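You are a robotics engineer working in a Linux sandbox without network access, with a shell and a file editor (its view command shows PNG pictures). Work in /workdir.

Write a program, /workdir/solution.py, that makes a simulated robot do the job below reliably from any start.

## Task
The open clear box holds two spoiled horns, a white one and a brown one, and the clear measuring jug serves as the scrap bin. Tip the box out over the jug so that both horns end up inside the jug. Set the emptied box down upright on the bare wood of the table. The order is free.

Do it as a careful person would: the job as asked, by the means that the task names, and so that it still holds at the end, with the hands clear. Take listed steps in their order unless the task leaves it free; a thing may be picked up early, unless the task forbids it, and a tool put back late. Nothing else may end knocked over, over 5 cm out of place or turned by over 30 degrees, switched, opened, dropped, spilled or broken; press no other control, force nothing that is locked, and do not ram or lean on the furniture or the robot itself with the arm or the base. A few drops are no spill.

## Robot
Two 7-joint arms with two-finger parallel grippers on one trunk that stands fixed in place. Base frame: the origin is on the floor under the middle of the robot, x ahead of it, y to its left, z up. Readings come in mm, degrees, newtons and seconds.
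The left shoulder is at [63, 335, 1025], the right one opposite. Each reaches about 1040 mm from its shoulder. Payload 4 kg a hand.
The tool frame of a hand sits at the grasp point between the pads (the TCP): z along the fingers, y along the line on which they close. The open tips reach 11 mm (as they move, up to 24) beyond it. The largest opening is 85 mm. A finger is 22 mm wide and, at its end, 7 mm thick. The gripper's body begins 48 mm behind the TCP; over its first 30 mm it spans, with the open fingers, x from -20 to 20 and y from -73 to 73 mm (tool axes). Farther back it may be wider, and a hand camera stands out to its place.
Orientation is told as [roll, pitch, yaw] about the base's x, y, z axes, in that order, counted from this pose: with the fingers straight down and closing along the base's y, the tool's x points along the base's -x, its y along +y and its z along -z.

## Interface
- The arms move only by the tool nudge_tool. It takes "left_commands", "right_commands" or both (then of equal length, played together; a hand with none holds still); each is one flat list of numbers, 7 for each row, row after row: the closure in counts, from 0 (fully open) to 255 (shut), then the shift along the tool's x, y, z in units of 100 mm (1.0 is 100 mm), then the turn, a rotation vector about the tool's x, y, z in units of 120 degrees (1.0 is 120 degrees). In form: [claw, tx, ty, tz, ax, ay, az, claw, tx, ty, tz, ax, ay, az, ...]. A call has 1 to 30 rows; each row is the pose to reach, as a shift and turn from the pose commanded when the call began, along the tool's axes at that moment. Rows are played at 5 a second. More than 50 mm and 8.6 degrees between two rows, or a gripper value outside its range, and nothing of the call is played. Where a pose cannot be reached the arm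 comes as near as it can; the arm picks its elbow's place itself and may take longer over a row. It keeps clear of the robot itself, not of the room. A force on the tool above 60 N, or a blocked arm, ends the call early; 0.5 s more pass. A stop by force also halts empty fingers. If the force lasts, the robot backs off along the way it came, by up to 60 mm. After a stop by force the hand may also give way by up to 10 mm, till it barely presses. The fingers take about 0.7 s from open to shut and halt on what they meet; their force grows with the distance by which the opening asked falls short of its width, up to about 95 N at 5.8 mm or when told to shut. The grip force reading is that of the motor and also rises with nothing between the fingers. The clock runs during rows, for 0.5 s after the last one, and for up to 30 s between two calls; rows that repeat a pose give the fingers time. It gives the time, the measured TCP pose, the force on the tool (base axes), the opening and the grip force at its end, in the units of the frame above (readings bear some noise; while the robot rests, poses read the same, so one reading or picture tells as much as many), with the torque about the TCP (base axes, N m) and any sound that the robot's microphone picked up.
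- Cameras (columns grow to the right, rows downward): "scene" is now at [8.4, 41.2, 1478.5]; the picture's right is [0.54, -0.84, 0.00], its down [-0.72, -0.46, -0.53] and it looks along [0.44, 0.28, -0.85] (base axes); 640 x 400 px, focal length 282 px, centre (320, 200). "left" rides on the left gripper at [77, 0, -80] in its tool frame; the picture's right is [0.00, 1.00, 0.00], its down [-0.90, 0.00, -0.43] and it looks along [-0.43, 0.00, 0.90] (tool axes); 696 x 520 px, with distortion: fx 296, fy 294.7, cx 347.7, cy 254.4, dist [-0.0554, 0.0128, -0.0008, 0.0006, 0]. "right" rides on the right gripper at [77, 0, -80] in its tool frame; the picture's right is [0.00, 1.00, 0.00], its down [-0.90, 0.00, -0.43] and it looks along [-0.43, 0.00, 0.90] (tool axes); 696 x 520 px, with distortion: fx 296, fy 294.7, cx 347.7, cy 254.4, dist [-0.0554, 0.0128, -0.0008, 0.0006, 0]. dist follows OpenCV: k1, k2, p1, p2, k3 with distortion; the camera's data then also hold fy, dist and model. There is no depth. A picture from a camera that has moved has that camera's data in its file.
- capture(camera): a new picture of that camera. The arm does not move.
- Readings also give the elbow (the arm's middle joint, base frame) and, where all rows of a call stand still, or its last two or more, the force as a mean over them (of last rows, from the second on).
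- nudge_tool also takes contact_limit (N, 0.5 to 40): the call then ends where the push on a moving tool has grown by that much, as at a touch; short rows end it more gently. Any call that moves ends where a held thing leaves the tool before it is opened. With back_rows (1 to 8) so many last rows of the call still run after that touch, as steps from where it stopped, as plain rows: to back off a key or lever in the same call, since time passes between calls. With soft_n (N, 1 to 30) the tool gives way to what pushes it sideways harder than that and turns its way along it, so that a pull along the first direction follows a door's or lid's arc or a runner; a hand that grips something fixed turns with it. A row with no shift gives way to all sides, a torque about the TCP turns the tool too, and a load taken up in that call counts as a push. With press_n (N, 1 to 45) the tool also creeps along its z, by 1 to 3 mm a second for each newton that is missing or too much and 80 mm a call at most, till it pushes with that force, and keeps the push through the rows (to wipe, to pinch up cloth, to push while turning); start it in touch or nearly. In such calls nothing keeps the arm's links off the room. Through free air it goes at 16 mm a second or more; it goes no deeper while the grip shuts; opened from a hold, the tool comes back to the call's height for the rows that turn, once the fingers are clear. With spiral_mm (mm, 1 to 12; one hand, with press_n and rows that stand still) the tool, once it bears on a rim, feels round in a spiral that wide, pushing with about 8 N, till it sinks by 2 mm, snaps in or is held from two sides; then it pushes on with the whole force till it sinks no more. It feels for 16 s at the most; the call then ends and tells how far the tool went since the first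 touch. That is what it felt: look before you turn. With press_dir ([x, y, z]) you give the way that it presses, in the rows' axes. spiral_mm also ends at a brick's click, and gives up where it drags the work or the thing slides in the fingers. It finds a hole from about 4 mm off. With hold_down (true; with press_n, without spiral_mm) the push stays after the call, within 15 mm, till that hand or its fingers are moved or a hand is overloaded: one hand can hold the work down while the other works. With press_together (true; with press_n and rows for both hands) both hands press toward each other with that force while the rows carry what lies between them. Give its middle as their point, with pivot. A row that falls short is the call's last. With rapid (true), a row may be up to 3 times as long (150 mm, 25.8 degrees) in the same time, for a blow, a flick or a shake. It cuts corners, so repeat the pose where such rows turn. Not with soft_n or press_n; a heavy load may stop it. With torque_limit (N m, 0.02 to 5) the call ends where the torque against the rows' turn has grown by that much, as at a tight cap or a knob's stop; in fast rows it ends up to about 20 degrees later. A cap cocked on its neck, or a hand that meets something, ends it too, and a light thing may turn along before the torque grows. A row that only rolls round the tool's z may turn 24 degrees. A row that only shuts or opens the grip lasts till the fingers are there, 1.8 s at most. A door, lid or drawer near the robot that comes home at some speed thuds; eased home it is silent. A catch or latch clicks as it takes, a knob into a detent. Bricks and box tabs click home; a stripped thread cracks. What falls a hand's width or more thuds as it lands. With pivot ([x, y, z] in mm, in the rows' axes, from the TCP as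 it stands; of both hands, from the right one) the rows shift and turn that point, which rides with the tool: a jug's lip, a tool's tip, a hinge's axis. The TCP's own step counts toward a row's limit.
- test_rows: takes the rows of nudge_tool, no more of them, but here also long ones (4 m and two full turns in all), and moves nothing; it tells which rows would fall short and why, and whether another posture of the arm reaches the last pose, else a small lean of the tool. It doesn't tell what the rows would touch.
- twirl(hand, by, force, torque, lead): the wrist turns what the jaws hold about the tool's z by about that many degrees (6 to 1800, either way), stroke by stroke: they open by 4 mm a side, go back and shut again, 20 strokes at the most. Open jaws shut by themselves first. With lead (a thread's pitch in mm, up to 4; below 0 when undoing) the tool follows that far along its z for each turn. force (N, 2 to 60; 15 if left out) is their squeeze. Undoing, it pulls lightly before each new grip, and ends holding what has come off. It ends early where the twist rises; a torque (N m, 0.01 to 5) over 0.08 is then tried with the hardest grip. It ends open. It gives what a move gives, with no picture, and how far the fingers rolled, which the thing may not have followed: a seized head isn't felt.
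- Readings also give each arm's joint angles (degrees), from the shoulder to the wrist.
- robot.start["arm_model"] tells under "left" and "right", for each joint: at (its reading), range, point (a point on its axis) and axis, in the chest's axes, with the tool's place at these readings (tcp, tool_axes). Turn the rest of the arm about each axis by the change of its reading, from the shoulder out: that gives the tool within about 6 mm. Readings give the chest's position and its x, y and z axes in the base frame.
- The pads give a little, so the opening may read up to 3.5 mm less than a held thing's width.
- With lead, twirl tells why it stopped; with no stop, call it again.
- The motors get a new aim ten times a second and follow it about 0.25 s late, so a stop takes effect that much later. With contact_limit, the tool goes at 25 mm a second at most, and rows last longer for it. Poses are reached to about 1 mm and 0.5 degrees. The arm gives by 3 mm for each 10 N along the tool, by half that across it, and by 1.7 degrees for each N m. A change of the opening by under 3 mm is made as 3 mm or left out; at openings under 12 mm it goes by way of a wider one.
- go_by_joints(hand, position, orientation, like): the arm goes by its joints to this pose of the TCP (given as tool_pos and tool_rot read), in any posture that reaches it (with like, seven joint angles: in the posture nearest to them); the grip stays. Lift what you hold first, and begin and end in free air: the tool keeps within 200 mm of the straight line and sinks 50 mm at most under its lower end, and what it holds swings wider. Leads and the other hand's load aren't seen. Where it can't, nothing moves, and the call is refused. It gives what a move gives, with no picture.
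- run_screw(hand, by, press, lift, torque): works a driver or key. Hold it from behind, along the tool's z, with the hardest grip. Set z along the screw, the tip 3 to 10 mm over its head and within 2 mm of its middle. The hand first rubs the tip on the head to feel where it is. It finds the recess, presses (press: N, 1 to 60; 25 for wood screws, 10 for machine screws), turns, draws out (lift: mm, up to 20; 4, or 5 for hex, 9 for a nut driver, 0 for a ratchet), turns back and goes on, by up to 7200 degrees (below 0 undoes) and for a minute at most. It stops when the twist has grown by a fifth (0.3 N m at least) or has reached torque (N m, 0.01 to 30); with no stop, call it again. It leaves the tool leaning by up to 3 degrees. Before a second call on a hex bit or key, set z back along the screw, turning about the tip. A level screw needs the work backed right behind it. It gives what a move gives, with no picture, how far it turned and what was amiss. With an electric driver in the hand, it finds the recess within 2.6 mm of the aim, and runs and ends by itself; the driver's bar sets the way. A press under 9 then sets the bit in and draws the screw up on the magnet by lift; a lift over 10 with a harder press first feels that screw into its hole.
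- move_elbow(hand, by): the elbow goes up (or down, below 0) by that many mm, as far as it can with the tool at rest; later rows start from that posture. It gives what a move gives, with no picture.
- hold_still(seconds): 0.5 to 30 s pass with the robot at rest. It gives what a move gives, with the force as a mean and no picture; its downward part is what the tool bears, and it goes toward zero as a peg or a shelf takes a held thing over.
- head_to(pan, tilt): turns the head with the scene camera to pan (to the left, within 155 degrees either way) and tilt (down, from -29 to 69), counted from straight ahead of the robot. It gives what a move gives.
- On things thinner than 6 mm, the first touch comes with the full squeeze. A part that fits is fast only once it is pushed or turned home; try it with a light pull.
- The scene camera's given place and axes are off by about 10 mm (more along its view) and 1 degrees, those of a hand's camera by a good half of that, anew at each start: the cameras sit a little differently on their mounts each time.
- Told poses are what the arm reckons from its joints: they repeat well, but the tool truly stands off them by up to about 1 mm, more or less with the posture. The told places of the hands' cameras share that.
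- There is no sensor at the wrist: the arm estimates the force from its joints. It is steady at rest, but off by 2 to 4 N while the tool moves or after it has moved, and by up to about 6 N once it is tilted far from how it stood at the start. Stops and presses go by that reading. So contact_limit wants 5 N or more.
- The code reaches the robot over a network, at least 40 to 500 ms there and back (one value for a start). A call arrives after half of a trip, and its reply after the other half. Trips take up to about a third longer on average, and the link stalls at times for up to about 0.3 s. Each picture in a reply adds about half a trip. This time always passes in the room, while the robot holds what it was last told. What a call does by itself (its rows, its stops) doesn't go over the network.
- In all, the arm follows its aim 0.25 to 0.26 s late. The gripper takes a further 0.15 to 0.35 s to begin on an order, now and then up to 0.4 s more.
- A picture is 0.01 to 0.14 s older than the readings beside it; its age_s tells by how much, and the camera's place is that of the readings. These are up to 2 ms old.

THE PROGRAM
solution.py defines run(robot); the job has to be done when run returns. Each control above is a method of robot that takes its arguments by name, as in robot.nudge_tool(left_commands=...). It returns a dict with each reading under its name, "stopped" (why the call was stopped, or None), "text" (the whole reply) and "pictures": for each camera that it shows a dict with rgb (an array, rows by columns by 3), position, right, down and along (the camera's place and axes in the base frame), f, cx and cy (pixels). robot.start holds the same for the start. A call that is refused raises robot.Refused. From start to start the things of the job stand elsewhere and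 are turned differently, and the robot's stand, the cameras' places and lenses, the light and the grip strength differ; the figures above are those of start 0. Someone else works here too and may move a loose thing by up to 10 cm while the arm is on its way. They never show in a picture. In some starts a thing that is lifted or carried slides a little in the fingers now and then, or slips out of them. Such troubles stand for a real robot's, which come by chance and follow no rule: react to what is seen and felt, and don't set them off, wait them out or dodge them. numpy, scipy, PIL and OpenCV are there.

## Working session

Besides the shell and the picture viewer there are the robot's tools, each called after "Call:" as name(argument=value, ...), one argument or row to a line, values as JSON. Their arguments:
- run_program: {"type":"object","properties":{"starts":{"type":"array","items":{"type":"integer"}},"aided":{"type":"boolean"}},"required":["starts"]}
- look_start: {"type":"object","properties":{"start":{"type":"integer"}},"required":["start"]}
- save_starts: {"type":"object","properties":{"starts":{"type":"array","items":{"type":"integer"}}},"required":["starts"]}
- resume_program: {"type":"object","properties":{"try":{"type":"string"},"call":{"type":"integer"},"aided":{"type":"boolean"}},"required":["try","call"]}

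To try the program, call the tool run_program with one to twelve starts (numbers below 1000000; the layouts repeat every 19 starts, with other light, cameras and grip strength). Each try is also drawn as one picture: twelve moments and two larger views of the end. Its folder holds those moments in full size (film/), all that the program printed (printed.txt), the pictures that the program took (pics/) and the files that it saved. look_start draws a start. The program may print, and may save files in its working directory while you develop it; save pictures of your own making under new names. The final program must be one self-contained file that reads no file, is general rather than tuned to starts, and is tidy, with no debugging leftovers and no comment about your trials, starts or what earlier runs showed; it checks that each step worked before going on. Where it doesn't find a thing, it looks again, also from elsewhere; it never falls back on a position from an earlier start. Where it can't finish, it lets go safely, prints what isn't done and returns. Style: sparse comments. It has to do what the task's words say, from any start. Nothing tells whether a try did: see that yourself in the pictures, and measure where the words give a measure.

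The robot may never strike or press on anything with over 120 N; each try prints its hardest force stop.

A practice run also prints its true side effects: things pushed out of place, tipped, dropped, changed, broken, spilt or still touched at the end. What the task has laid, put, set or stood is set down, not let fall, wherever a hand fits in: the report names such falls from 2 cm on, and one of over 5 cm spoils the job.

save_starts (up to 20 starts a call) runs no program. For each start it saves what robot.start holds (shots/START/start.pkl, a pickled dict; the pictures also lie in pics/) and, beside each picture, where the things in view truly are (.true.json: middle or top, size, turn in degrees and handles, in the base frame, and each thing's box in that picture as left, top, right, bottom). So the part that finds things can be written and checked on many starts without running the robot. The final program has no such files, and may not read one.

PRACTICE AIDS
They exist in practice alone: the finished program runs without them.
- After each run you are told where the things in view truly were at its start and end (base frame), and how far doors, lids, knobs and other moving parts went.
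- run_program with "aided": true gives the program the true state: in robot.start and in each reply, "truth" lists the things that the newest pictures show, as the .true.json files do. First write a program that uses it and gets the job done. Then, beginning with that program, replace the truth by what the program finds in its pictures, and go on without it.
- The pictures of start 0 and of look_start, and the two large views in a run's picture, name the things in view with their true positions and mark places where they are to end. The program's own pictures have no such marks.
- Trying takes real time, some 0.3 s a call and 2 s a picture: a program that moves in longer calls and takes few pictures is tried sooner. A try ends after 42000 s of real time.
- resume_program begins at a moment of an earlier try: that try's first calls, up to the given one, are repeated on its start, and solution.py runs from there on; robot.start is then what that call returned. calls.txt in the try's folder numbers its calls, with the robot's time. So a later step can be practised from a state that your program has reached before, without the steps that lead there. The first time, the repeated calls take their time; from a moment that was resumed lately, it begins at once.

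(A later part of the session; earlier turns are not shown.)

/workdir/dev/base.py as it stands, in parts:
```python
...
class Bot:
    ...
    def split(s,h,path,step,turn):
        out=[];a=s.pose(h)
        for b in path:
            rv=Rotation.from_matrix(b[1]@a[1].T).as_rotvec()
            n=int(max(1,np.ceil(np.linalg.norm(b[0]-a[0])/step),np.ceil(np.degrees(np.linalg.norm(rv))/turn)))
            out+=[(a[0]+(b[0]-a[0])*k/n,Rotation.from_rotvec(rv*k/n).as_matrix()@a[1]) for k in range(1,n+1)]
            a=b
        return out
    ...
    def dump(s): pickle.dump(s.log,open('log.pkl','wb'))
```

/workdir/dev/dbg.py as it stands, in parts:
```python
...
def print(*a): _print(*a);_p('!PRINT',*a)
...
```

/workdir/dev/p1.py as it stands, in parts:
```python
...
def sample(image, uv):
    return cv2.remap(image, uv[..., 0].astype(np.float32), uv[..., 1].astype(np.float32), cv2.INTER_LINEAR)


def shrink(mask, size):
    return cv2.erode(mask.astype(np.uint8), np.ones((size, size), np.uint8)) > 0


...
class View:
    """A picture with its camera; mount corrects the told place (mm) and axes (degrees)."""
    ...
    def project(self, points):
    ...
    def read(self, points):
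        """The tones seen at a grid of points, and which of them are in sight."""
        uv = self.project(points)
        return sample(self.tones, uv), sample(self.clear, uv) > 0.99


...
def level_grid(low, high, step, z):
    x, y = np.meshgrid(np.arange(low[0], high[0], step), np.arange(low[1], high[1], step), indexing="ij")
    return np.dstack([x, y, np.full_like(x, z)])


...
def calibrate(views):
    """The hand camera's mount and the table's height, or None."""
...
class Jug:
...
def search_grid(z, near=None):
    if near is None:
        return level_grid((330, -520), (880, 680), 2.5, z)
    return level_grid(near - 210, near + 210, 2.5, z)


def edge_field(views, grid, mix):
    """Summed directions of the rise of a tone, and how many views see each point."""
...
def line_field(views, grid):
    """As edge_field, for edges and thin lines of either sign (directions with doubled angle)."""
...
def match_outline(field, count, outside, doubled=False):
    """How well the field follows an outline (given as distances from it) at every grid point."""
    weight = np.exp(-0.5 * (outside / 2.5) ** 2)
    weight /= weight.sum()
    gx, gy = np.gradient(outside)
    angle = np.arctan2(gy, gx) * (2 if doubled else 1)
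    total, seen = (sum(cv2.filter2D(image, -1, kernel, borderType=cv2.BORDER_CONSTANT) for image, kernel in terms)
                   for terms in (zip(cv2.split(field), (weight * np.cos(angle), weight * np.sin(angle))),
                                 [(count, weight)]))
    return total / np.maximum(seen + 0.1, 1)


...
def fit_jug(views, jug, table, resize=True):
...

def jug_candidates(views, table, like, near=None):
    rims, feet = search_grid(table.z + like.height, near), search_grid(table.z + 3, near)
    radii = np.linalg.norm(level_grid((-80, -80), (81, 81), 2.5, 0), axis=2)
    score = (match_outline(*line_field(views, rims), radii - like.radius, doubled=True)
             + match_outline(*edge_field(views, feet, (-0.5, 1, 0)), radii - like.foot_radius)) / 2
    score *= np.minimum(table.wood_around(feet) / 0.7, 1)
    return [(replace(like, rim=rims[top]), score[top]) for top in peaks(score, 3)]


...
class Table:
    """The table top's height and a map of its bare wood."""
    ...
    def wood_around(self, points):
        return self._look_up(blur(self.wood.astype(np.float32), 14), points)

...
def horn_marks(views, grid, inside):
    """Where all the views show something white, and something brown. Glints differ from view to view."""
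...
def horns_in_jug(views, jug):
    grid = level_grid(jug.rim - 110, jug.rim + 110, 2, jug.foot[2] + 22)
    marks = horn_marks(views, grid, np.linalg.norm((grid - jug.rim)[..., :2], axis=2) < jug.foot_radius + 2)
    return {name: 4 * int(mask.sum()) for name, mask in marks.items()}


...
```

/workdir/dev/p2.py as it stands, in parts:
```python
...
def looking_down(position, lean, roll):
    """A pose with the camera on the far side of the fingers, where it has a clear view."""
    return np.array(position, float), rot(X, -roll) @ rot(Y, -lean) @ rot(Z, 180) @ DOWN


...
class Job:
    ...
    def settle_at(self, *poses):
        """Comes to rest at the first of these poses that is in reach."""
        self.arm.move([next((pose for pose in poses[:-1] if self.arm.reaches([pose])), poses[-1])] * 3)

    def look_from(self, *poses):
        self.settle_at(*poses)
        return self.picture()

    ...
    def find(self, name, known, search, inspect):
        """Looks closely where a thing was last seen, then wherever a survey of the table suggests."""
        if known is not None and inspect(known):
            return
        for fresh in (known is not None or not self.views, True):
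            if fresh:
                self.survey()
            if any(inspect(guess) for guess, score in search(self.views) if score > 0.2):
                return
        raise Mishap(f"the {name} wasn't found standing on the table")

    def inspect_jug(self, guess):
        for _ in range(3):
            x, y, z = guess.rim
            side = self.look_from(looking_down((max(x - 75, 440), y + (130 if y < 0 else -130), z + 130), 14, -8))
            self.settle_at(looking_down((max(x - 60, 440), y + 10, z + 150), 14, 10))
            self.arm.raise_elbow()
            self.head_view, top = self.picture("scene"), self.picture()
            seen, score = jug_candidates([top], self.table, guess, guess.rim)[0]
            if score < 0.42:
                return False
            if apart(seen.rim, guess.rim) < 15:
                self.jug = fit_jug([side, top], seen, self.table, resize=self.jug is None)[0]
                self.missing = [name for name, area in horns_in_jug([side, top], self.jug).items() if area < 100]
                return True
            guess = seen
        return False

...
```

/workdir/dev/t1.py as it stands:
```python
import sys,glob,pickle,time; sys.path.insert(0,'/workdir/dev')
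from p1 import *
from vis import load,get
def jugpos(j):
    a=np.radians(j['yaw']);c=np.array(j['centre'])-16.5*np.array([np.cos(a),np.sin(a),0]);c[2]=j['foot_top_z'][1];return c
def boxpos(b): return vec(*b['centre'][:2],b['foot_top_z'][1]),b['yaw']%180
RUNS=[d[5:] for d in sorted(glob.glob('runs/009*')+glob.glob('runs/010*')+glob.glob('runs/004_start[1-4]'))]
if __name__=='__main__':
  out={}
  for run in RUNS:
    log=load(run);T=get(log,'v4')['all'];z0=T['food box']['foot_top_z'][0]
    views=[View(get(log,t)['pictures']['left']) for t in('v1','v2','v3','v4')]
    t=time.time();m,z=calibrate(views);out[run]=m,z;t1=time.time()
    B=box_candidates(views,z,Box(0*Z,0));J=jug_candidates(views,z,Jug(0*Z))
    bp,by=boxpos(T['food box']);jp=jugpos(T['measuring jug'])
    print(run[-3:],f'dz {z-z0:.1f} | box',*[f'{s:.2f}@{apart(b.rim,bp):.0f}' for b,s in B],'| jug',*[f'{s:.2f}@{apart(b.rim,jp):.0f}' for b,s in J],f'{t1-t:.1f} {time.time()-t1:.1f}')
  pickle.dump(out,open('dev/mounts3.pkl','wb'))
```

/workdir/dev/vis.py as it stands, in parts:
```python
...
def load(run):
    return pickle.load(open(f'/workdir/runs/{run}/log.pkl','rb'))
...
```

```bash
cd /workdir && python3 dev/sumry.py 013; grep -v "^  pic" runs/013_start306/out.txt | cut -c1-170 | tail -52
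```

```text
304 | dz 1.4 | w 4.8/4.8/4.8/4.8/4.8/4.8/4.8/4.8 | el 1140 | sh 0 , 0:0.91 | h 0/0 636/204 | t 104.0
305 | dz -0.0 | w 5.2/5.2/5.2/5.2/5.6/5.6/5.6/5.6 | el 1076 | sh 0 , 0:0.95 | h 0/0 1028/220 | t 94.4
306 | dz 0.6 | w 5.3/5.3/5.3/5.3/5.3/5.3/5.3/5.3 | el 1110 | sh 0 , 0:0.93 | h 0/0 732/392 | t 109.5
      !MOVED food box [586.0, -137.0, 792.0] -91.0 -> [590.0, -65.0, 792.0] -90.0 0
307 | dz 2.3 | w 5.1/5.7/5.1/5.1/5.7/5.7/5.7/5.7 | el 1173 | sh 0 , 0:0.95 | h 0/0 816/252 | t 109.5
308 | dz 1.2 | w 4.7/4.7/4.7/4.7/5.0/5.0/5.0/5.0 | el 1187 | sh 0 , 0:0.95 | h 0/0 552/492 | t 102.4
309 | dz 2.3 | w 5.3/5.3/5.3/5.3/5.6/5.6/5.6/5.6 | el 1105 | sh 0 , 0:0.95 | h 0/0 676/260 | t 122.3
nudge inspect_jug<<module> 31.0 [673.2, 131.6, 1091.7] [-1.8, 3.1, 179.8] w 85.2 F [-1.1, -1.7, 1.5] q [19, 58, 7, 3, -4, 117, -17] el 1248  
nudge inspect_jug<<module> 32.7 [673.5, 131.1, 1092.1] [-1.7, 3.2, 179.9] w 85.2 F [-1.0, -1.7, 1.3] q [19, 58, 7, 2, -4, 117, -18] el 1246  
move_ raise_elbow<inspect_jug 33.6 [673.5, 131.1, 1092.2] [-1.7, 3.2, 179.9] w 85.2 F [-1.0, -1.8, 1.4] q [19, 58, 7, 2, -4, 117, -18] el 1246  
# jug_candidates [([722.0, -55.0], 0.15), ([722.0, -100.0], 0.1), ([845.0, -230.0], 0.1)]
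nudge inspect_jug<<module> 36.9 [506.9, 99.7, 1034.4] [-8.3, 13.8, 177.9] w 85.2 F [1.3, 0.0, 1.1] q [43, 22, 10, 84, 11, 68, -36] el 1415  
nudge inspect_jug<<module> 39.0 [522.6, 240.3, 1054.9] [10.4, 13.9, -177.5] w 85.2 F [1.9, -0.2, -2.4] q [14, 12, 11, 94, -13, 60, 0] el 1437  
move_ raise_elbow<inspect_jug 39.9 [522.6, 240.0, 1054.7] [10.3, 13.9, -177.5] w 85.2 F [1.9, -0.1, -2.4] q [14, 12, 11, 94, -13, 60, 0] el 1436  
# jug_candidates [([580.0, 228.0], 0.76), ([702.0, 270.0], 0.21), ([595.0, 110.0], 0.21)]
# fit_jug (array([582.2, 227.8, 904.4]), array([ 58.8,  48.8, 142.7]), array([ 74.,  74.,  54., 100.]))
# horns_in_jug {'white': 0, 'brown': 0}
# box_candidates [([585.0, -138.0], 0.8), ([802.0, 675.0], 0.48), ([712.0, 675.0], 0.46)]
nudge inspect_box<<module> 44.8 [465.1, -97.9, 1009.8] [0.0, 10.3, 90.0] w 85.2 F [1.3, -0.8, -0.3] q [37, 36, -11, 65, -1, 73, 45] el 1368  
nudge inspect_box<<module> 46.8 [585.3, -97.0, 1009.7] [0.1, 9.8, 90.1] w 85.2 F [-0.8, -1.6, -1.0] q [33, 53, -10, 32, 0, 90, 51] el 1281  
# box_candidates [([585.0, -140.0], 0.75), ([552.0, -88.0], 0.26), ([718.0, -72.0], 0.26)]
# fit_box (array([ 585.4, -139.6,  818.9]), array([ 88.3, 161.8,  89.9,  57.2]), array([80., 86.]))
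move_ raise_elbow<<module> 48.3 [585.2, -96.9, 1009.7] [0.1, 9.8, 90.1] w 85.2 F [-0.8, -1.5, -1.1] q [33, 53, -10, 32, 0, 90, 51] el 1281  
  test reaches<plan_pour left hand would fall short: row 1, 2 (row 1: joint 4 at its end (1 is at the shoulder); short by 47.0 mm and 7
nudge take<<module> 51.3 [536.5, -179.1, 874.6] [-6.4, -8.0, 89.4] w 23.2 F [0.2, 0.1, -1.1] q [51, 69, -1, 21, 11, 92, 40] el 1178  
# fit_box (array([ 585.8, -139.8,  818.9]), array([ 88.1, 161.8,  89.9,  57.2]), array([85.]))
# end_in_place True
nudge take<<module> 55.6 [545.1, -168.5, 796.2] [-6.9, -8.1, 89.0] w 23.2 F [0.9, 0.2, 1.4] q [50, 70, -1, 33, 12, 79, 39] el 1169  
nudge grip<take 57.8 [544.7, -168.9, 796.3] [-7.1, -8.1, 89.0] w 5.3 F [1.3, 1.7, 2.0] q [50, 70, -1, 33, 12, 79, 38] el 1170  
# end_in_place True
nudge pour<<module> 59.1 [544.8, -167.7, 824.8] [-6.1, -7.9, 89.4] w 5.3 F [0.3, -2.0, -0.3] q [50, 69, -1, 30, 11, 84, 39] el 1176  
nudge pour<<module> 63.0 [543.0, 96.4, 1007.2] [-6.4, 12.2, 90.8] w 5.3 F [-0.6, -0.9, -2.9] q [14, 26, -11, 82, -4, 61, 67] el 1404  
move_ raise_elbow<pour 63.9 [543.1, 95.9, 1007.1] [-6.4, 12.1, 90.8] w 5.3 F [-0.4, -1.0, -2.8] q [14, 26, -11, 82, -4, 61, 67] el 1404  
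# jug_shift (array([0., 0., 0.]), 0.9308934807777405)
nudge pour<<module> 69.7 [542.5, 167.0, 1033.3] [-3.2, 72.5, 93.5] w 5.3 F [0.8, -3.4, -2.4] q [-36, 42, -31, 100, -59, 67, 132] el 1341  
nudge pour<<module> 74.9 [542.9, 258.5, 1022.7] [172.0, 60.0, -91.9] w 5.3 F [0.8, -5.0, -1.0] q [-47, 79, -38, 92, -64, 92, 146] el 1110 !HEARD thud 
nudge pour<<module> 80.3 [542.3, 94.6, 999.3] [-6.4, 6.7, 90.9] w 5.3 F [1.5, -0.5, -2.1] q [18, 27, -9, 80, 1, 64, 62] el 1399  
nudge pour<<module> 84.1 [545.4, -168.9, 827.2] [-6.6, -7.7, 89.0] w 5.3 F [0.5, -0.4, -1.2] q [50, 68, -2, 30, 12, 83, 40] el 1180  
nudge set_down<pour 84.9 [545.3, -167.9, 825.3] [-6.6, -7.7, 89.5] w 5.3 F [-1.1, -0.4, -1.4] q [50, 68, -2, 31, 12, 83, 39] el 1180  
nudge let_go<set_down 87.3 [546.3, -169.2, 796.3] [-7.4, -8.1, 89.7] w 5.3 F [0.5, -1.1, 6.9] q [50, 70, -1, 32, 12, 79, 38] el 1168  
nudge grip<let_go 89.0 [546.3, -169.2, 796.3] [-7.3, -8.0, 89.7] w 22.9 F [1.3, -2.2, 0.4] q [50, 70, -1, 33, 12, 79, 38] el 1169  
nudge let_go<set_down 90.2 [535.0, -179.4, 869.1] [-6.7, -8.3, 89.1] w 22.9 F [-0.3, -1.3, 0.0] q [51, 68, -1, 22, 12, 91, 40] el 1179  
!MOVED food box [586.0, -137.0, 792.0] -91.0 -> [590.0, -65.0, 792.0] -90.0 0
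nudge let_go<set_down 92.1 [516.6, -149.0, 991.3] [-6.6, -8.3, 89.3] w 85.2 F [0.8, -0.5, -0.3] q [51, 59, -1, 20, 12, 102, 42] el 1240  
nudge inspect_jug<<module> 95.8 [507.0, 98.0, 1034.3] [-8.1, 13.6, 178.0] w 85.2 F [-0.7, -2.5, 0.0] q [48, 22, 18, 83, 8, 68, -33] el 1413  
nudge inspect_jug<<module> 97.8 [521.9, 237.9, 1054.9] [10.1, 14.2, -177.8] w 85.2 F [-1.8, -2.3, -0.2] q [21, 12, 18, 95, -14, 60, 2] el 1437  
move_ raise_elbow<inspect_jug 98.7 [522.0, 237.7, 1054.6] [10.1, 14.2, -177.8] w 85.2 F [-1.8, -2.3, -0.2] q [21, 12, 18, 95, -14, 60, 2] el 1436  
# jug_candidates [([582.0, 225.0], 0.66), ([472.0, 200.0], 0.22), ([617.0, 53.0], 0.2)]
# fit_jug (array([583.3, 226.2, 904.4]), array([ 58.8,  48.8, 142.7]), array([53., 64., 47., 89.]))
# horns_in_jug {'white': 732, 'brown': 392}
nudge inspect_box<<module> 102.9 [467.6, -96.2, 1010.1] [0.4, 10.2, 88.6] w 85.2 F [1.0, -2.8, -0.7] q [39, 36, -5, 64, -5, 74, 49] el 1367  
nudge inspect_box<<module> 105.0 [586.8, -99.9, 1009.2] [-0.2, 10.0, 88.5] w 85.2 F [-1.0, -1.2, -0.3] q [34, 53, -4, 31, -5, 90, 54] el 1279  
# box_candidates [([590.0, -65.0], 0.75), ([718.0, -85.0], 0.3), ([690.0, -222.0], 0.28)]
# fit_box (array([589.4, -65.6, 818.9]), array([ 90.1, 161.8,  89.9,  57.2]), array([75., 86.]))
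nudge inspect_box<<module> 107.6 [470.4, -23.9, 1008.8] [-0.2, 10.0, 89.5] w 85.2 F [1.0, -1.2, -1.5] q [33, 29, -4, 76, -6, 69, 55] el 1392  
nudge inspect_box<<module> 109.5 [590.8, -23.7, 1008.5] [0.3, 10.0, 90.2] w 85.2 F [0.0, -2.0, -0.4] q [28, 45, -4, 47, -6, 83, 60] el 1323  
# box_candidates [([590.0, -65.0], 0.75), ([683.0, -102.0], 0.26), ([718.0, -67.0], 0.24)]
# fit_box (array([589.3, -65.7, 818.9]), array([ 90.1, 161.8,  89.9,  57.2]), array([93., 97.]))
!PRINT Done: both horns are in the jug and the box stands upright on the bare wood.
```

```bash
cd /workdir && for s in 304 305 306 307 308 309; do grep -m1 jug_cand runs/013_start$s/out.txt; done; grep -v "^  pic" runs/013_start309/out.txt | cut -c1-150 | awk '{print $1,$2,$3}' | tr '\n' ';' | cut -c1-2500; ls runs/013_start304/pics | tr '\n' ' '
```

```text
# jug_candidates [([530.0, 145.0], 0.48), ([545.0, -380.0], 0.3), ([772.0, 655.0], 0.27)]
# jug_candidates [([548.0, 202.0], 0.4), ([848.0, -208.0], 0.29), ([528.0, -455.0], 0.26)]
# jug_candidates [([860.0, -225.0], 0.36), ([582.0, 230.0], 0.35), ([532.0, -330.0], 0.23)]
# jug_candidates [([530.0, 205.0], 0.42), ([875.0, -98.0], 0.36), ([575.0, -388.0], 0.28)]
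# jug_candidates [([440.0, 158.0], 0.51), ([810.0, 675.0], 0.32), ([685.0, 678.0], 0.24)]
# jug_candidates [([835.0, 678.0], 0.28), ([592.0, 262.0], 0.28), ([552.0, -378.0], 0.24)]
head_ <module><_run_code 1.3;go_by go_by_joints<<module> 6.2;go_by go_by_joints<survey 11.3;nudge survey<<module> 15.9;nudge survey<<module> 19.4;nudge survey<<module> 22.5;nudge survey<<module> 25.0;nudge survey<<module> 28.0;nudge survey<<module> 32.1;# calibrate (array([-0.4,;# jug_candidates [([835.0,;nudge inspect_jug<<module> 38.5;nudge inspect_jug<<module> 40.6;move_ raise_elbow<inspect_jug 41.7;# jug_candidates [([868.0,;nudge inspect_jug<<module> 47.3;nudge inspect_jug<<module> 49.8;move_ raise_elbow<inspect_jug 50.9;# jug_candidates [([590.0,;# fit_jug (array([591.2,;# horns_in_jug {'white':;# box_candidates [([572.0,;nudge inspect_box<<module> 56.5;nudge inspect_box<<module> 59.1;# box_candidates [([572.0,;# fit_box (array([572.5,;move_ raise_elbow<<module> 61.1;nudge take<<module> 64.4;# fit_box (array([573.7,;# end_in_place True;nudge take<<module> 69.1;nudge grip<take 70.9;# end_in_place True;nudge pour<<module> 72.6;nudge pour<<module> 76.4;move_ raise_elbow<pour 77.6;# jug_shift (array([0.,;nudge pour<<module> 83.7;nudge pour<<module> 89.3;nudge pour<<module> 94.9;nudge pour<<module> 98.7;nudge set_down<pour 99.7;nudge let_go<set_down 102.4;nudge grip<let_go 104.2;nudge let_go<set_down 105.6;nudge let_go<set_down 107.2;nudge inspect_jug<<module> 110.9;nudge inspect_jug<<module> 113.4;move_ raise_elbow<inspect_jug 114.5;# jug_candidates [([586.0,;# fit_jug (array([589.6,;# horns_in_jug {'white':;nudge inspect_box<<module> 119.6;nudge inspect_box<<module> 122.3;# box_candidates [([570.0,;# fit_box (array([572.,;!PRINT Done: both;
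000_left.json 000_left.png 000_right.json 000_right.png 000_scene.json 000_scene.png 005_left.json 005_left.png 008_left.json 008_left.png 010_left.json 010_left.png 013_left.json 013_left.png 015_left.json 015_left.png 017_left.json 017_left.png 020_left.json 020_left.png 023_left.json 023_left.png 026_scene.json 026_scene.png 027_left.json 027_left.png 031_left.json 031_left.png 034_left.json 034_left.png 041_left.json 041_left.png 045_left.json 045_left.png 050_scene.json 050_scene.png 066_left.json 066_left.png 070_scene.json 070_scene.png 071_left.json 071_left.png 074_left.json 074_left.png 078_left.json 078_left.png 
```

```bash
cd /workdir && cat > dev/t12.py <<'EOF'
import sys; sys.path.insert(0,'/workdir/dev')
from t1 import *
import os
np.set_printoptions(precision=2,suppress=True,linewidth=200)
def data(pats=('012','013')):
    C=pickle.load(open('dev/cal7.pkl','rb')) if os.path.exists('dev/cal7.pkl') else {}
    for d in sorted(sum([glob.glob(f'runs/{p}*') for p in pats],[])):
        run=d[5:];log=load(run);T=log[6][1]['all']
        P=[d['pictures']['left'] for t,d in log[:7]]
        if run not in C:
            C[run]=calibrate([View(p) for p in P]);pickle.dump(C,open('dev/cal7.pkl','wb'))
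        m,z=C[run]
        yield run,log,T,[View(p,m) for p in P],m,z
if __name__=='__main__':
  for run,log,T,V,m,z in data():
    jp=jugpos(T['measuring jug']);j=Jug(0*Z)
    radii = np.linalg.norm(level_grid((-80, -80), (81, 81), 2.5, 0), axis=2)
    rims, feet = search_grid(z + j.height, jp), search_grid(z + 3, jp)
    o=[]
    for v in V:
        a=match_outline(*line_field([v], rims), radii - j.radius, doubled=True)[82:87,82:87].max()
        b=match_outline(*edge_field([v], feet, (-0.5, 1, 0)), radii - j.foot_radius)[82:87,82:87].max()
        o.append(f'{a:.2f}/{b:.2f}')
    print(run[-3:],jp[:2].round(),*o)
EOF
python3 dev/t12.py
```

```text
200 [489. 389.] 0.58/0.03 0.52/0.40 0.68/-0.00 0.05/0.09 0.35/-0.04 0.62/0.19 0.24/0.17
202 [475. 299.] 0.53/0.37 0.53/0.48 0.46/0.11 0.37/0.35 0.55/0.33 0.42/-0.04 0.36/0.49
206 [620. 293.] 0.50/0.14 0.61/0.41 0.65/0.01 0.27/0.37 0.54/0.31 0.54/0.19 0.64/0.21
207 [572. 138.] 0.68/0.64 0.36/0.48 0.70/0.82 0.56/0.04 0.64/0.05 0.52/0.28 0.55/0.17
208 [517. 413.] 0.57/0.16 0.73/0.63 0.56/0.01 0.00/0.45 0.44/0.29 0.48/0.00 0.35/0.17
209 [531. 143.] 0.70/0.61 0.49/0.43 0.76/0.76 0.53/0.03 0.70/-0.00 0.65/0.44 0.48/0.04
210 [548. 204.] 0.62/0.13 0.47/0.26 0.72/0.80 0.54/0.14 0.60/0.04 0.64/0.12 0.53/0.03
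211 [581. 230.] 0.61/0.01 0.54/0.26 0.65/0.48 0.55/0.19 0.54/0.04 0.54/-0.01 0.59/0.17
304 [531. 143.] 0.68/0.67 0.30/0.31 0.73/0.83 0.54/0.13 0.61/0.11 0.59/0.60 0.51/0.05
305 [548. 204.] 0.64/0.13 0.48/0.23 0.70/0.75 0.59/0.14 0.60/-0.01 0.66/0.08 0.56/0.08
306 [580. 231.] 0.62/0.04 0.51/0.25 0.68/0.57 0.56/0.29 0.55/0.01 0.56/0.05 0.59/0.09
307 [532. 205.] 0.61/0.25 0.42/0.28 0.65/0.63 0.57/0.23 0.55/0.19 0.62/0.05 0.56/0.22
308 [439. 159.] 0.63/0.27 0.60/0.39 0.62/0.69 0.55/0.29 0.59/0.11 0.65/0.79 0.37/0.35
309 [592. 265.] 0.63/0.02 0.57/0.24 0.59/0.08 0.60/0.08 0.57/0.06 0.39/-0.06 0.67/0.13
```

```bash
cd /workdir && cat > dev/t13.py <<'EOF'
import sys; sys.path.insert(0,'/workdir/dev')
from t12 import *
def mo(field,count,outside,doubled=False):
    weight = np.exp(-0.5 * (outside / 2.5) ** 2);weight /= weight.sum()
    gx, gy = np.gradient(outside);angle = np.arctan2(gy, gx) * (2 if doubled else 1)
    return [sum(cv2.filter2D(image, -1, kernel, borderType=cv2.BORDER_CONSTANT) for image, kernel in terms)
                   for terms in (zip(cv2.split(field), (weight * np.cos(angle), weight * np.sin(angle))),[(count, weight)])]
R={}
for run,log,T,V,m,z in data():
    jp=jugpos(T['measuring jug']);j=Jug(0*Z);tb=Table(V,z)
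    radii = np.linalg.norm(level_grid((-80, -80), (81, 81), 2.5, 0), axis=2)
    rims, feet = search_grid(z + j.height), search_grid(z + 3)
    a,na=mo(*line_field(V, rims), radii - j.radius, doubled=True)
    b,nb=mo(*edge_field(V, feet, (-0.5, 1, 0)), radii - j.foot_radius)
    w0=np.minimum(tb.wood_around(feet)/.7,1)
    n,lab=cv2.connectedComponents(shrink(tb.wood,5).astype(np.uint8));big=lab==np.argmax(np.bincount(lab.ravel())[1:])+1
    tb.wood&=~shrink(~big,7)
    w1=np.minimum(tb.wood_around(feet)/.7,1)
    near=np.linalg.norm((rims-jp)[...,:2],axis=2)
    for wn,w in(('w0',w0),('w1',w1)):
      for pad in(.1,1):
        for k in(.5,.3,0):
            s=((1-k)*a/np.maximum(na+pad,1)+k*b/np.maximum(nb+pad,1))*w
            R.setdefault((wn,pad,k),[]).append((s[near<10].max(),s[near>60].max()))
for k,v in R.items():
    v=np.array(v);print(k,'true %.2f..%.2f false %.2f..%.2f ratio min %.2f med %.2f'%(v[:,0].min(),v[:,0].max(),v[:,1].min(),v[:,1].max(),(v[:,0]/v[:,1]).min(),np.median(v[:,0]/v[:,1])))
EOF
python3 dev/t13.py
```

```text
('w0', 0.1, 0.5) true 0.27..0.51 false 0.21..0.36 ratio min 0.96 med 1.48
('w0', 0.1, 0.3) true 0.40..0.57 false 0.23..0.31 ratio min 1.55 med 1.86
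('w0', 0.1, 0) true 0.60..0.67 false 0.26..0.39 ratio min 1.60 med 1.97
('w0', 1, 0.5) true 0.24..0.45 false 0.18..0.26 ratio min 1.16 med 1.73
('w0', 1, 0.3) true 0.36..0.50 false 0.16..0.22 ratio min 1.88 med 2.28
('w0', 1, 0) true 0.51..0.59 false 0.19..0.26 ratio min 2.15 med 2.56
('w1', 0.1, 0.5) true 0.27..0.51 false 0.21..0.34 ratio min 0.97 med 1.53
('w1', 0.1, 0.3) true 0.40..0.57 false 0.23..0.31 ratio min 1.55 med 1.86
('w1', 0.1, 0) true 0.60..0.67 false 0.26..0.39 ratio min 1.60 med 2.00
('w1', 1, 0.5) true 0.24..0.45 false 0.18..0.22 ratio min 1.16 med 1.82
('w1', 1, 0.3) true 0.36..0.50 false 0.16..0.22 ratio min 1.88 med 2.28
('w1', 1, 0) true 0.51..0.59 false 0.19..0.24 ratio min 2.23 med 2.57
```

```bash
cd /workdir && python3 - <<'EOF'
s=open('dev/p1.py').read()
def rep(a,b,n=1):
    global s
    assert s.count(a)==n,(a,s.count(a))
    s=s.replace(a,b)
rep("np.maximum(seen + 0.1, 1)","np.maximum(seen + 0.1 * count.max(), 1)")
rep('''    score = (match_outline(*line_field(views, rims), radii - like.radius, doubled=True)
             + match_outline(*edge_field(views, feet, (-0.5, 1, 0)), radii - like.foot_radius)) / 2
    score *= np.minimum(table.wood_around(feet) / 0.7, 1)
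''','''    lip = match_outline(*line_field(views, rims), radii - like.radius, doubled=True)
    floor = match_outline(*edge_field(views, feet, (-0.5, 1, 0)), radii - like.foot_radius)
    score = (lip if near is None else (lip + floor) / 2) * np.minimum(table.wood_around(feet) / 0.7, 1)
''')
rep('''def jug_candidates(views, table, like, near=None):
''','''def jug_candidates(views, table, like, near=None):
    """The jug's lip shows from all sides, its floor only from straight above."""
''')
open('dev/p1.py','w').write(s)
EOF
cat > dev/t14.py <<'EOF'
import sys; sys.path.insert(0,'/workdir/dev')
from t12 import *
rows=[]
for run,log,T,V,m,z in data(sys.argv[1:]):
    I=[d for t,d in log if t.startswith('inspect_jug') and 'left' in d['pictures']][-2:]
    W=[View(d['pictures']['left'],m) for d in I];jp=jugpos(I[1]['all']['measuring jug'])
    jug=Jug(jp);grid = level_grid(jug.rim - 110, jug.rim + 110, 1, z + 22)
    ins=np.linalg.norm((grid - jug.rim)[..., :2], axis=2) < jug.foot_radius + 2
    col=[sample(v.rgb,v.project(grid))[40:-40,40:-40][::-1,::-1] for v in W]
    mk=np.zeros_like(col[0])
    for k,v in enumerate(W):
        h=horn_marks([v],grid,ins);mk[...,k]=(h['white']*255+h['brown']*128)[40:-40,40:-40][::-1,::-1]
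    rows.append(np.vstack(col+[mk]));print(run[-3:],horns_in_jug(W,jug))
cv2.imwrite('dev/v.png',cv2.resize(np.hstack(rows)[...,::-1],None,fx=1.3,fy=1.3))
EOF
python3 dev/t14.py 013
```

```text
304 {'white': 616, 'brown': 192}
305 {'white': 1032, 'brown': 216}
306 {'white': 716, 'brown': 348}
307 {'white': 812, 'brown': 264}
308 {'white': 544, 'brown': 436}
309 {'white': 652, 'brown': 260}
```

View /workdir/dev/v.png

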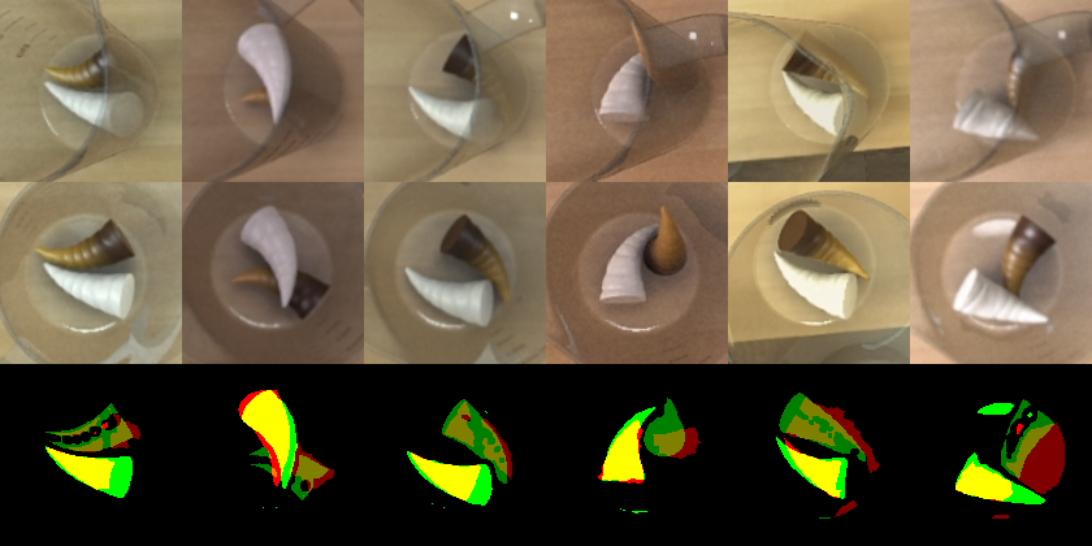

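```bash
cd /workdir && python3 - <<'EOF'
s=open('dev/p2.py').read()
def rep(a,b,n=1):
    global s
    assert s.count(a)==n,(a,s.count(a))
    s=s.replace(a,b)
rep('''            self.settle_at(looking_down((max(x - 60, 440), y + 10, z + 150), 14, 10))
''','''            near = self.look_from(looking_down((max(x - 60, 440), y - 35, z + 150), 14, 0))
            self.settle_at(looking_down((max(x - 60, 440), y + 10, z + 150), 14, 10))
''')
rep("fit_jug([side, top], seen","fit_jug([side, near, top], seen")
rep("horns_in_jug([side, top], self.jug)","horns_in_jug([near, top], self.jug)")
rep("if score > 0.2):","if score > 0.3):")
open('dev/p2.py','w').write(s)
EOF
cat dev/p1.py dev/p2.py dev/dbg.py > solution.py
```

```text
(no output)
```

Call:
run_program(
  starts=[310,311,312,313,314,315,316,317,318,319,320,321],
  aided=true,
)

```text
start 310: the program ran to its end; ended at 111 s after 72 calls; force stops 0; side effects: none; picture: runs/014_start310/film.png
truly, at the start (base frame, mm): left horn middle [531.0, -101.0, 797.0], turned -96.0 degrees; measuring jug middle [508.0, 188.0, 834.0], turned 41.0 degrees; painted horn middle [524.0, -169.0, 798.0], turned -96.0 degrees; food box middle [524.0, -136.0, 792.0], turned -96.0 degrees; craft table top [819.0, -165.0, 762.0], turned -96.0 degrees
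truly, at the end (base frame, mm): left horn middle [482.0, 183.0, 776.0], turned 48.0 degrees; measuring jug middle [509.0, 186.0, 834.0], turned 37.0 degrees; painted horn middle [512.0, 167.0, 777.0], turned 17.0 degrees; food box middle [588.0, -103.0, 792.0], turned -96.0 degrees; craft table top [819.0, -165.0, 762.0], turned -96.0 degrees; white bowl middle [796.0, -70.0, 795.0], turned -96.0 degrees; green bowl middle [796.0, -231.0, 795.0], turned -96.0 degrees; cutting mat middle [883.0, -166.0, 763.0], turned -96.0 degrees; plastic lump middle [910.0, -150.0, 770.0]
Done: both horns are in the jug and the box stands upright on the bare wood.

start 311: the program ran to its end; ended at 107 s after 66 calls; force stops 0; side effects: none; picture: runs/014_start311/film.png
truly, at the start (base frame, mm): left horn middle [607.0, 7.0, 787.0], turned -85.0 degrees; measuring jug middle [511.0, 232.0, 825.0], turned 84.0 degrees; painted horn middle [613.0, -62.0, 788.0], turned -85.0 degrees; food box middle [607.0, -29.0, 782.0], turned -85.0 degrees; craft table top [901.0, -4.0, 752.0], turned -85.0 degrees
truly, at the end (base frame, mm): left horn middle [493.0, 224.0, 767.0], turned -15.0 degrees; measuring jug middle [511.0, 230.0, 825.0], turned 87.0 degrees; painted horn middle [504.0, 193.0, 788.0], turned 86.0 degrees; food box middle [605.0, -30.0, 782.0], turned -84.0 degrees; white bowl middle [862.0, 84.0, 785.0], turned -85.0 degrees; green bowl middle [891.0, -72.0, 785.0], turned -85.0 degrees; cutting mat middle [965.0, 6.0, 754.0], turned -85.0 degrees
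Done: both horns are in the jug and the box stands upright on the bare wood.

start 312: the program ran to its end; ended at 101 s after 67 calls; force stops 0; side effects: none; picture: runs/014_start312/film.png
truly, at the start (base frame, mm): left horn middle [563.0, -144.0, 798.0], turned -94.0 degrees; measuring jug middle [611.0, 150.0, 835.0], turned 122.0 degrees; painted horn middle [558.0, -213.0, 799.0], turned -94.0 degrees; food box middle [557.0, -179.0, 793.0], turned -94.0 degrees; craft table top [852.0, -199.0, 763.0], turned -94.0 degrees
truly, at the end (base frame, mm): left horn middle [614.0, 135.0, 799.0], turned -86.0 degrees; measuring jug middle [612.0, 149.0, 835.0], turned 123.0 degrees; painted horn middle [638.0, 123.0, 778.0], turned -30.0 degrees; food box middle [555.0, -180.0, 793.0], turned -93.0 degrees; craft table top [852.0, -199.0, 763.0], turned -94.0 degrees; white bowl middle [823.0, -108.0, 796.0], turned -94.0 degrees; green bowl middle [829.0, -263.0, 796.0], turned -94.0 degrees; cutting mat middle [916.0, -199.0, 764.0], turned -94.0 degrees
Done: both horns are in the jug and the box stands upright on the bare wood.

start 313: the program ran to its end; ended at 131 s after 66 calls; force stops 0; side effects: none; picture: runs/014_start313/film.png
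truly, at the start (base frame, mm): left horn middle [560.0, -5.0, 801.0], turned -84.0 degrees; measuring jug middle [467.0, 303.0, 839.0], turned -135.0 degrees; painted horn middle [567.0, -74.0, 802.0], turned -84.0 degrees; food box middle [560.0, -41.0, 796.0], turned -84.0 degrees; craft table top [854.0, -11.0, 766.0], turned -84.0 degrees
truly, at the end (base frame, mm): left horn middle [462.0, 315.0, 783.0], turned -166.0 degrees; measuring jug middle [466.0, 304.0, 839.0], turned -135.0 degrees; painted horn middle [488.0, 324.0, 781.0], turned -119.0 degrees; food box middle [561.0, -42.0, 796.0], turned -84.0 degrees; white bowl middle [817.0, 79.0, 799.0], turned -84.0 degrees; green bowl middle [849.0, -81.0, 799.0], turned -84.0 degrees; cutting mat middle [918.0, 1.0, 767.0], turned -84.0 degrees
Done: both horns are in the jug and the box stands upright on the bare wood.

start 314: the program ran to its end; ended at 117 s after 72 calls; force stops 0; side effects: none; picture: runs/014_start314/film.png
truly, at the start (base frame, mm): left horn middle [576.0, 4.0, 787.0], turned -87.0 degrees; measuring jug middle [502.0, 378.0, 825.0], turned -40.0 degrees; painted horn middle [580.0, -65.0, 788.0], turned -87.0 degrees; food box middle [574.0, -32.0, 783.0], turned -87.0 degrees; craft table top [870.0, -15.0, 753.0], turned -87.0 degrees
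truly, at the end (base frame, mm): left horn middle [476.0, 409.0, 768.0], turned 149.0 degrees; measuring jug middle [502.0, 380.0, 825.0], turned -40.0 degrees; painted horn middle [498.0, 383.0, 768.0], turned -33.0 degrees; food box middle [636.0, -53.0, 783.0], turned -87.0 degrees; craft table top [870.0, -15.0, 753.0], turned -87.0 degrees; white bowl middle [835.0, 72.0, 786.0], turned -87.0 degrees; green bowl middle [860.0, -81.0, 786.0], turned -87.0 degrees; cutting mat middle [933.0, -6.0, 754.0], turned -87.0 degrees; plastic lump middle [958.0, 14.0, 760.0]
Done: both horns are in the jug and the box stands upright on the bare wood.

start 315: the program ran to its end; ended at 145 s after 87 calls; force stops 0; side effects: none; picture: runs/014_start315/film.png
truly, at the start (base frame, mm): left horn middle [639.0, -59.0, 788.0], turned -86.0 degrees; measuring jug middle [617.0, 144.0, 825.0], turned 1.0 degrees; painted horn middle [643.0, -128.0, 789.0], turned -86.0 degrees; food box middle [637.0, -95.0, 783.0], turned -86.0 degrees; craft table top [933.0, -75.0, 753.0], turned -86.0 degrees
truly, at the end (base frame, mm): left horn middle [590.0, 170.0, 788.0], turned -67.0 degrees; measuring jug middle [617.0, 144.0, 825.0], turned 0.0 degrees; painted horn middle [602.0, 142.0, 768.0], turned 59.0 degrees; food box middle [560.0, -87.0, 783.0], turned -85.0 degrees; craft table top [933.0, -75.0, 753.0], turned -86.0 degrees; white bowl middle [895.0, 15.0, 786.0], turned -86.0 degrees; green bowl middle [921.0, -144.0, 786.0], turned -86.0 degrees
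Done: both horns are in the jug and the box stands upright on the bare wood.

start 316: the program ran to its end; ended at 106 s after 72 calls; force stops 0; side effects: none; picture: runs/014_start316/film.png
truly, at the start (base frame, mm): left horn middle [565.0, -58.0, 800.0], turned -87.0 degrees; measuring jug middle [482.0, 284.0, 838.0], turned -63.0 degrees; painted horn middle [569.0, -127.0, 801.0], turned -87.0 degrees; food box middle [563.0, -94.0, 796.0], turned -87.0 degrees; craft table top [859.0, -78.0, 766.0], turned -87.0 degrees
truly, at the end (base frame, mm): left horn middle [457.0, 301.0, 782.0], turned 180.0 degrees; measuring jug middle [482.0, 284.0, 838.0], turned -60.0 degrees; painted horn middle [486.0, 291.0, 781.0], turned 176.0 degrees; food box middle [525.0, -51.0, 796.0], turned -88.0 degrees; craft table top [859.0, -78.0, 766.0], turned -87.0 degrees; white bowl middle [822.0, 13.0, 799.0], turned -87.0 degrees; green bowl middle [847.0, -146.0, 799.0], turned -87.0 degrees
Done: both horns are in the jug and the box stands upright on the bare wood.

start 317: the program ran to its end; ended at 106 s after 66 calls; force stops 0; side effects: none; picture: runs/014_start317/film.png
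truly, at the start (base frame, mm): left horn middle [564.0, 17.0, 788.0], turned -85.0 degrees; measuring jug middle [477.0, 236.0, 826.0], turned -86.0 degrees; painted horn middle [569.0, -52.0, 789.0], turned -85.0 degrees; food box middle [563.0, -19.0, 784.0], turned -85.0 degrees; craft table top [858.0, 4.0, 754.0], turned -85.0 degrees
truly, at the end (base frame, mm): left horn middle [469.0, 259.0, 770.0], turned -14.0 degrees; measuring jug middle [479.0, 245.0, 826.0], turned -87.0 degrees; painted horn middle [488.0, 231.0, 769.0], turned -53.0 degrees; food box middle [552.0, -19.0, 784.0], turned -78.0 degrees; craft table top [858.0, 4.0, 754.0], turned -85.0 degrees; white bowl middle [819.0, 94.0, 787.0], turned -85.0 degrees; green bowl middle [847.0, -65.0, 787.0], turned -85.0 degrees; cutting mat middle [921.0, 14.0, 755.0], turned -85.0 degrees
Done: both horns are in the jug and the box stands upright on the bare wood.

start 318: the program ran to its end; ended at 105 s after 66 calls; force stops 0; side effects: none; picture: runs/014_start318/film.png
truly, at the start (base frame, mm): left horn middle [618.0, -10.0, 801.0], turned -83.0 degrees; measuring jug middle [567.0, 261.0, 839.0], turned -95.0 degrees; painted horn middle [626.0, -78.0, 802.0], turned -83.0 degrees; food box middle [618.0, -45.0, 797.0], turned -83.0 degrees; craft table top [912.0, -11.0, 767.0], turned -83.0 degrees
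truly, at the end (base frame, mm): left horn middle [562.0, 295.0, 781.0], turned -63.0 degrees; measuring jug middle [569.0, 263.0, 839.0], turned -92.0 degrees; painted horn middle [572.0, 269.0, 782.0], turned 36.0 degrees; food box middle [618.0, -45.0, 797.0], turned -83.0 degrees; white bowl middle [873.0, 75.0, 800.0], turned -83.0 degrees; green bowl middle [907.0, -77.0, 800.0], turned -83.0 degrees; cutting mat middle [975.0, 2.0, 768.0], turned -83.0 degrees
Done: both horns are in the jug and the box stands upright on the bare wood.

start 319: the program ran to its end; ended at 122 s after 73 calls; force stops 0; side effects: none; picture: runs/014_start319/film.png
truly, at the start (base frame, mm): left horn middle [586.0, -123.0, 803.0], turned -96.0 degrees; measuring jug middle [535.0, 45.0, 840.0], turned -176.0 degrees; painted horn middle [578.0, -192.0, 804.0], turned -96.0 degrees; food box middle [578.0, -158.0, 798.0], turned -96.0 degrees; craft table top [872.0, -192.0, 768.0], turned -96.0 degrees
truly, at the end (base frame, mm): left horn middle [561.0, 25.0, 782.0], turned -109.0 degrees; measuring jug middle [535.0, 43.0, 840.0], turned -174.0 degrees; painted horn middle [551.0, 55.0, 783.0], turned -64.0 degrees; food box middle [519.0, -180.0, 798.0], turned -99.0 degrees; craft table top [872.0, -192.0, 768.0], turned -96.0 degrees; white bowl middle [853.0, -98.0, 801.0], turned -96.0 degrees; green bowl middle [851.0, -256.0, 801.0], turned -96.0 degrees
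Done: both horns are in the jug and the box stands upright on the bare wood.

start 320: the program ran to its end; ended at 176 s after 101 calls; force stops 0; side effects: none; picture: runs/014_start320/film.png
truly, at the start (base frame, mm): left horn middle [587.0, -57.0, 799.0], turned -93.0 degrees; measuring jug middle [604.0, 294.0, 837.0], turned 178.0 degrees; painted horn middle [583.0, -126.0, 800.0], turned -93.0 degrees; food box middle [581.0, -92.0, 795.0], turned -93.0 degrees; craft table top [876.0, -110.0, 764.0], turned -93.0 degrees
truly, at the end (base frame, mm): left horn middle [604.0, 305.0, 779.0], turned -20.0 degrees; measuring jug middle [606.0, 297.0, 837.0], turned 178.0 degrees; painted horn middle [628.0, 295.0, 779.0], turned -44.0 degrees; food box middle [580.0, -94.0, 795.0], turned -96.0 degrees; craft table top [876.0, -110.0, 764.0], turned -93.0 degrees; white bowl middle [847.0, -16.0, 798.0], turned -93.0 degrees; green bowl middle [854.0, -176.0, 798.0], turned -93.0 degrees; cutting mat middle [941.0, -109.0, 766.0], turned -93.0 degrees
Done: both horns are in the jug and the box stands upright on the bare wood.

start 321: the program ran to its end; ended at 100 s after 67 calls; force stops 0; side effects: none; picture: runs/014_start321/film.png
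truly, at the start (base frame, mm): left horn middle [561.0, -114.0, 795.0], turned -94.0 degrees; measuring jug middle [587.0, 131.0, 832.0], turned -28.0 degrees; painted horn middle [556.0, -183.0, 796.0], turned -94.0 degrees; food box middle [555.0, -149.0, 790.0], turned -94.0 degrees; craft table top [850.0, -171.0, 760.0], turned -94.0 degrees
truly, at the end (base frame, mm): left horn middle [575.0, 117.0, 795.0], turned 3.0 degrees; measuring jug middle [588.0, 131.0, 832.0], turned -29.0 degrees; painted horn middle [570.0, 141.0, 775.0], turned -26.0 degrees; food box middle [484.0, -89.0, 790.0], turned -95.0 degrees; craft table top [850.0, -171.0, 760.0], turned -94.0 degrees; white bowl middle [822.0, -78.0, 793.0], turned -94.0 degrees; green bowl middle [827.0, -236.0, 793.0], turned -94.0 degrees
Done: both horns are in the jug and the box stands upright on the bare wood.
```

```bash
cd /workdir && python3 dev/sumry.py 014
```

```text
310 | dz 1.8 | w 5.8/5.8/5.8/5.8/5.8/5.8/6.1/5.8 | el 1187 | sh 0 , 0:0.85 | h 0/0 988/968 | t 110.5
      !MOVED food box [524.0, -138.0, 792.0] -96.0 -> [528.0, -136.0, 792.0] -96.0 0
      !MOVED food box [528.0, -136.0, 792.0] -96.0 -> [588.0, -103.0, 792.0] -96.0 0
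311 | dz 2.2 | w 5.1/5.1/5.1/5.1/5.5/5.5/5.5/5.1 | el 1170 | sh 0 , 0:0.96 | h 0/0 1036/420 | t 107.0
312 | dz 0.7 | w 5.2/5.2/5.2/5.2/5.2/5.2/5.2/5.2 | el 990 | sh 0 , 0:0.95 | h 0/0 1228/520 | t 100.9
313 | dz 1.8 | w 5.2/5.2/5.2/5.2/5.7/5.7/5.7/5.7 | el 1183 | sh 0 , 0:0.99 | h 0/0 972/480 | t 130.5
314 | dz 2.0 | w 5.2/5.2/5.2/5.2/5.6/5.6/5.6/5.6 | el 1136 | sh 0 , 0:0.97 | h 0/0 876/836 | t 116.4
      !MOVED food box [574.0, -33.0, 783.0] -86.0 -> [636.0, -53.0, 783.0] -87.0 0
315 | dz 1.1 | w 5.2/5.2/5.2/5.2/5.7/5.7/5.7/5.2 | el 965 | sh 0 , 0:0.94 | h 0/0 600/968 | t 144.3
      !MOVED food box [637.0, -94.0, 783.0] -86.0 -> [560.0, -87.0, 783.0] -85.0 0
316 | dz 1.3 | w 5.1/5.1/5.1/5.1/5.1/5.1/5.1/5.1 | el 1179 | sh 0 , 0:0.92 | h 0/0 1024/612 | t 105.6
      !MOVED food box [563.0, -94.0, 796.0] -87.0 -> [525.0, -51.0, 796.0] -88.0 0
317 | dz 3.6 | w 5.2/7.6/5.6/5.6/5.6/5.6/5.6/5.6 | el 1178 | sh 0 , 0:0.97 | h 0/0 904/964 | t 105.5
      !MOVED food box [562.0, -19.0, 789.0] -85.0 -> [554.0, -21.0, 788.0] -87.0 4
      !MOVED food box [554.0, -21.0, 788.0] -87.0 -> [552.0, -19.0, 784.0] -78.0 0
318 | dz 1.1 | w 5.2/5.2/5.2/5.2/5.2/5.2/5.2/5.2 | el 1157 | sh 0 , 0:0.98 | h 0/0 1232/356 | t 105.1
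319 | dz 1.9 | w 5.0/5.0/5.0/5.0/5.3/5.3/5.3/5.3 | el 936 | sh 0 , 0:0.97 | h 0/0 996/872 | t 121.1
      !MOVED food box [576.0, -158.0, 798.0] -96.0 -> [519.0, -180.0, 798.0] -99.0 0
320 | dz 1.5 | w 5.3/7.8/7.8/7.8/7.1/6.8/6.8/5.3/5.3/5.3/5.3/5.6/5.6/5.6/5.6 | el 1129 | sh 0 , 0:0.90,0 , 0:0.89 | h 0/0 0/0 944/984 | t 175.0
      !MOVED food box [583.0, -93.0, 799.0] -94.0 -> [581.0, -95.0, 795.0] -96.0 0
321 | dz 2.2 | w 5.1/5.6/5.6/5.1/5.6/5.6/5.6/5.6 | el 1059 | sh 0 , 0:0.96 | h 0/0 288/540 | t 100.2
```

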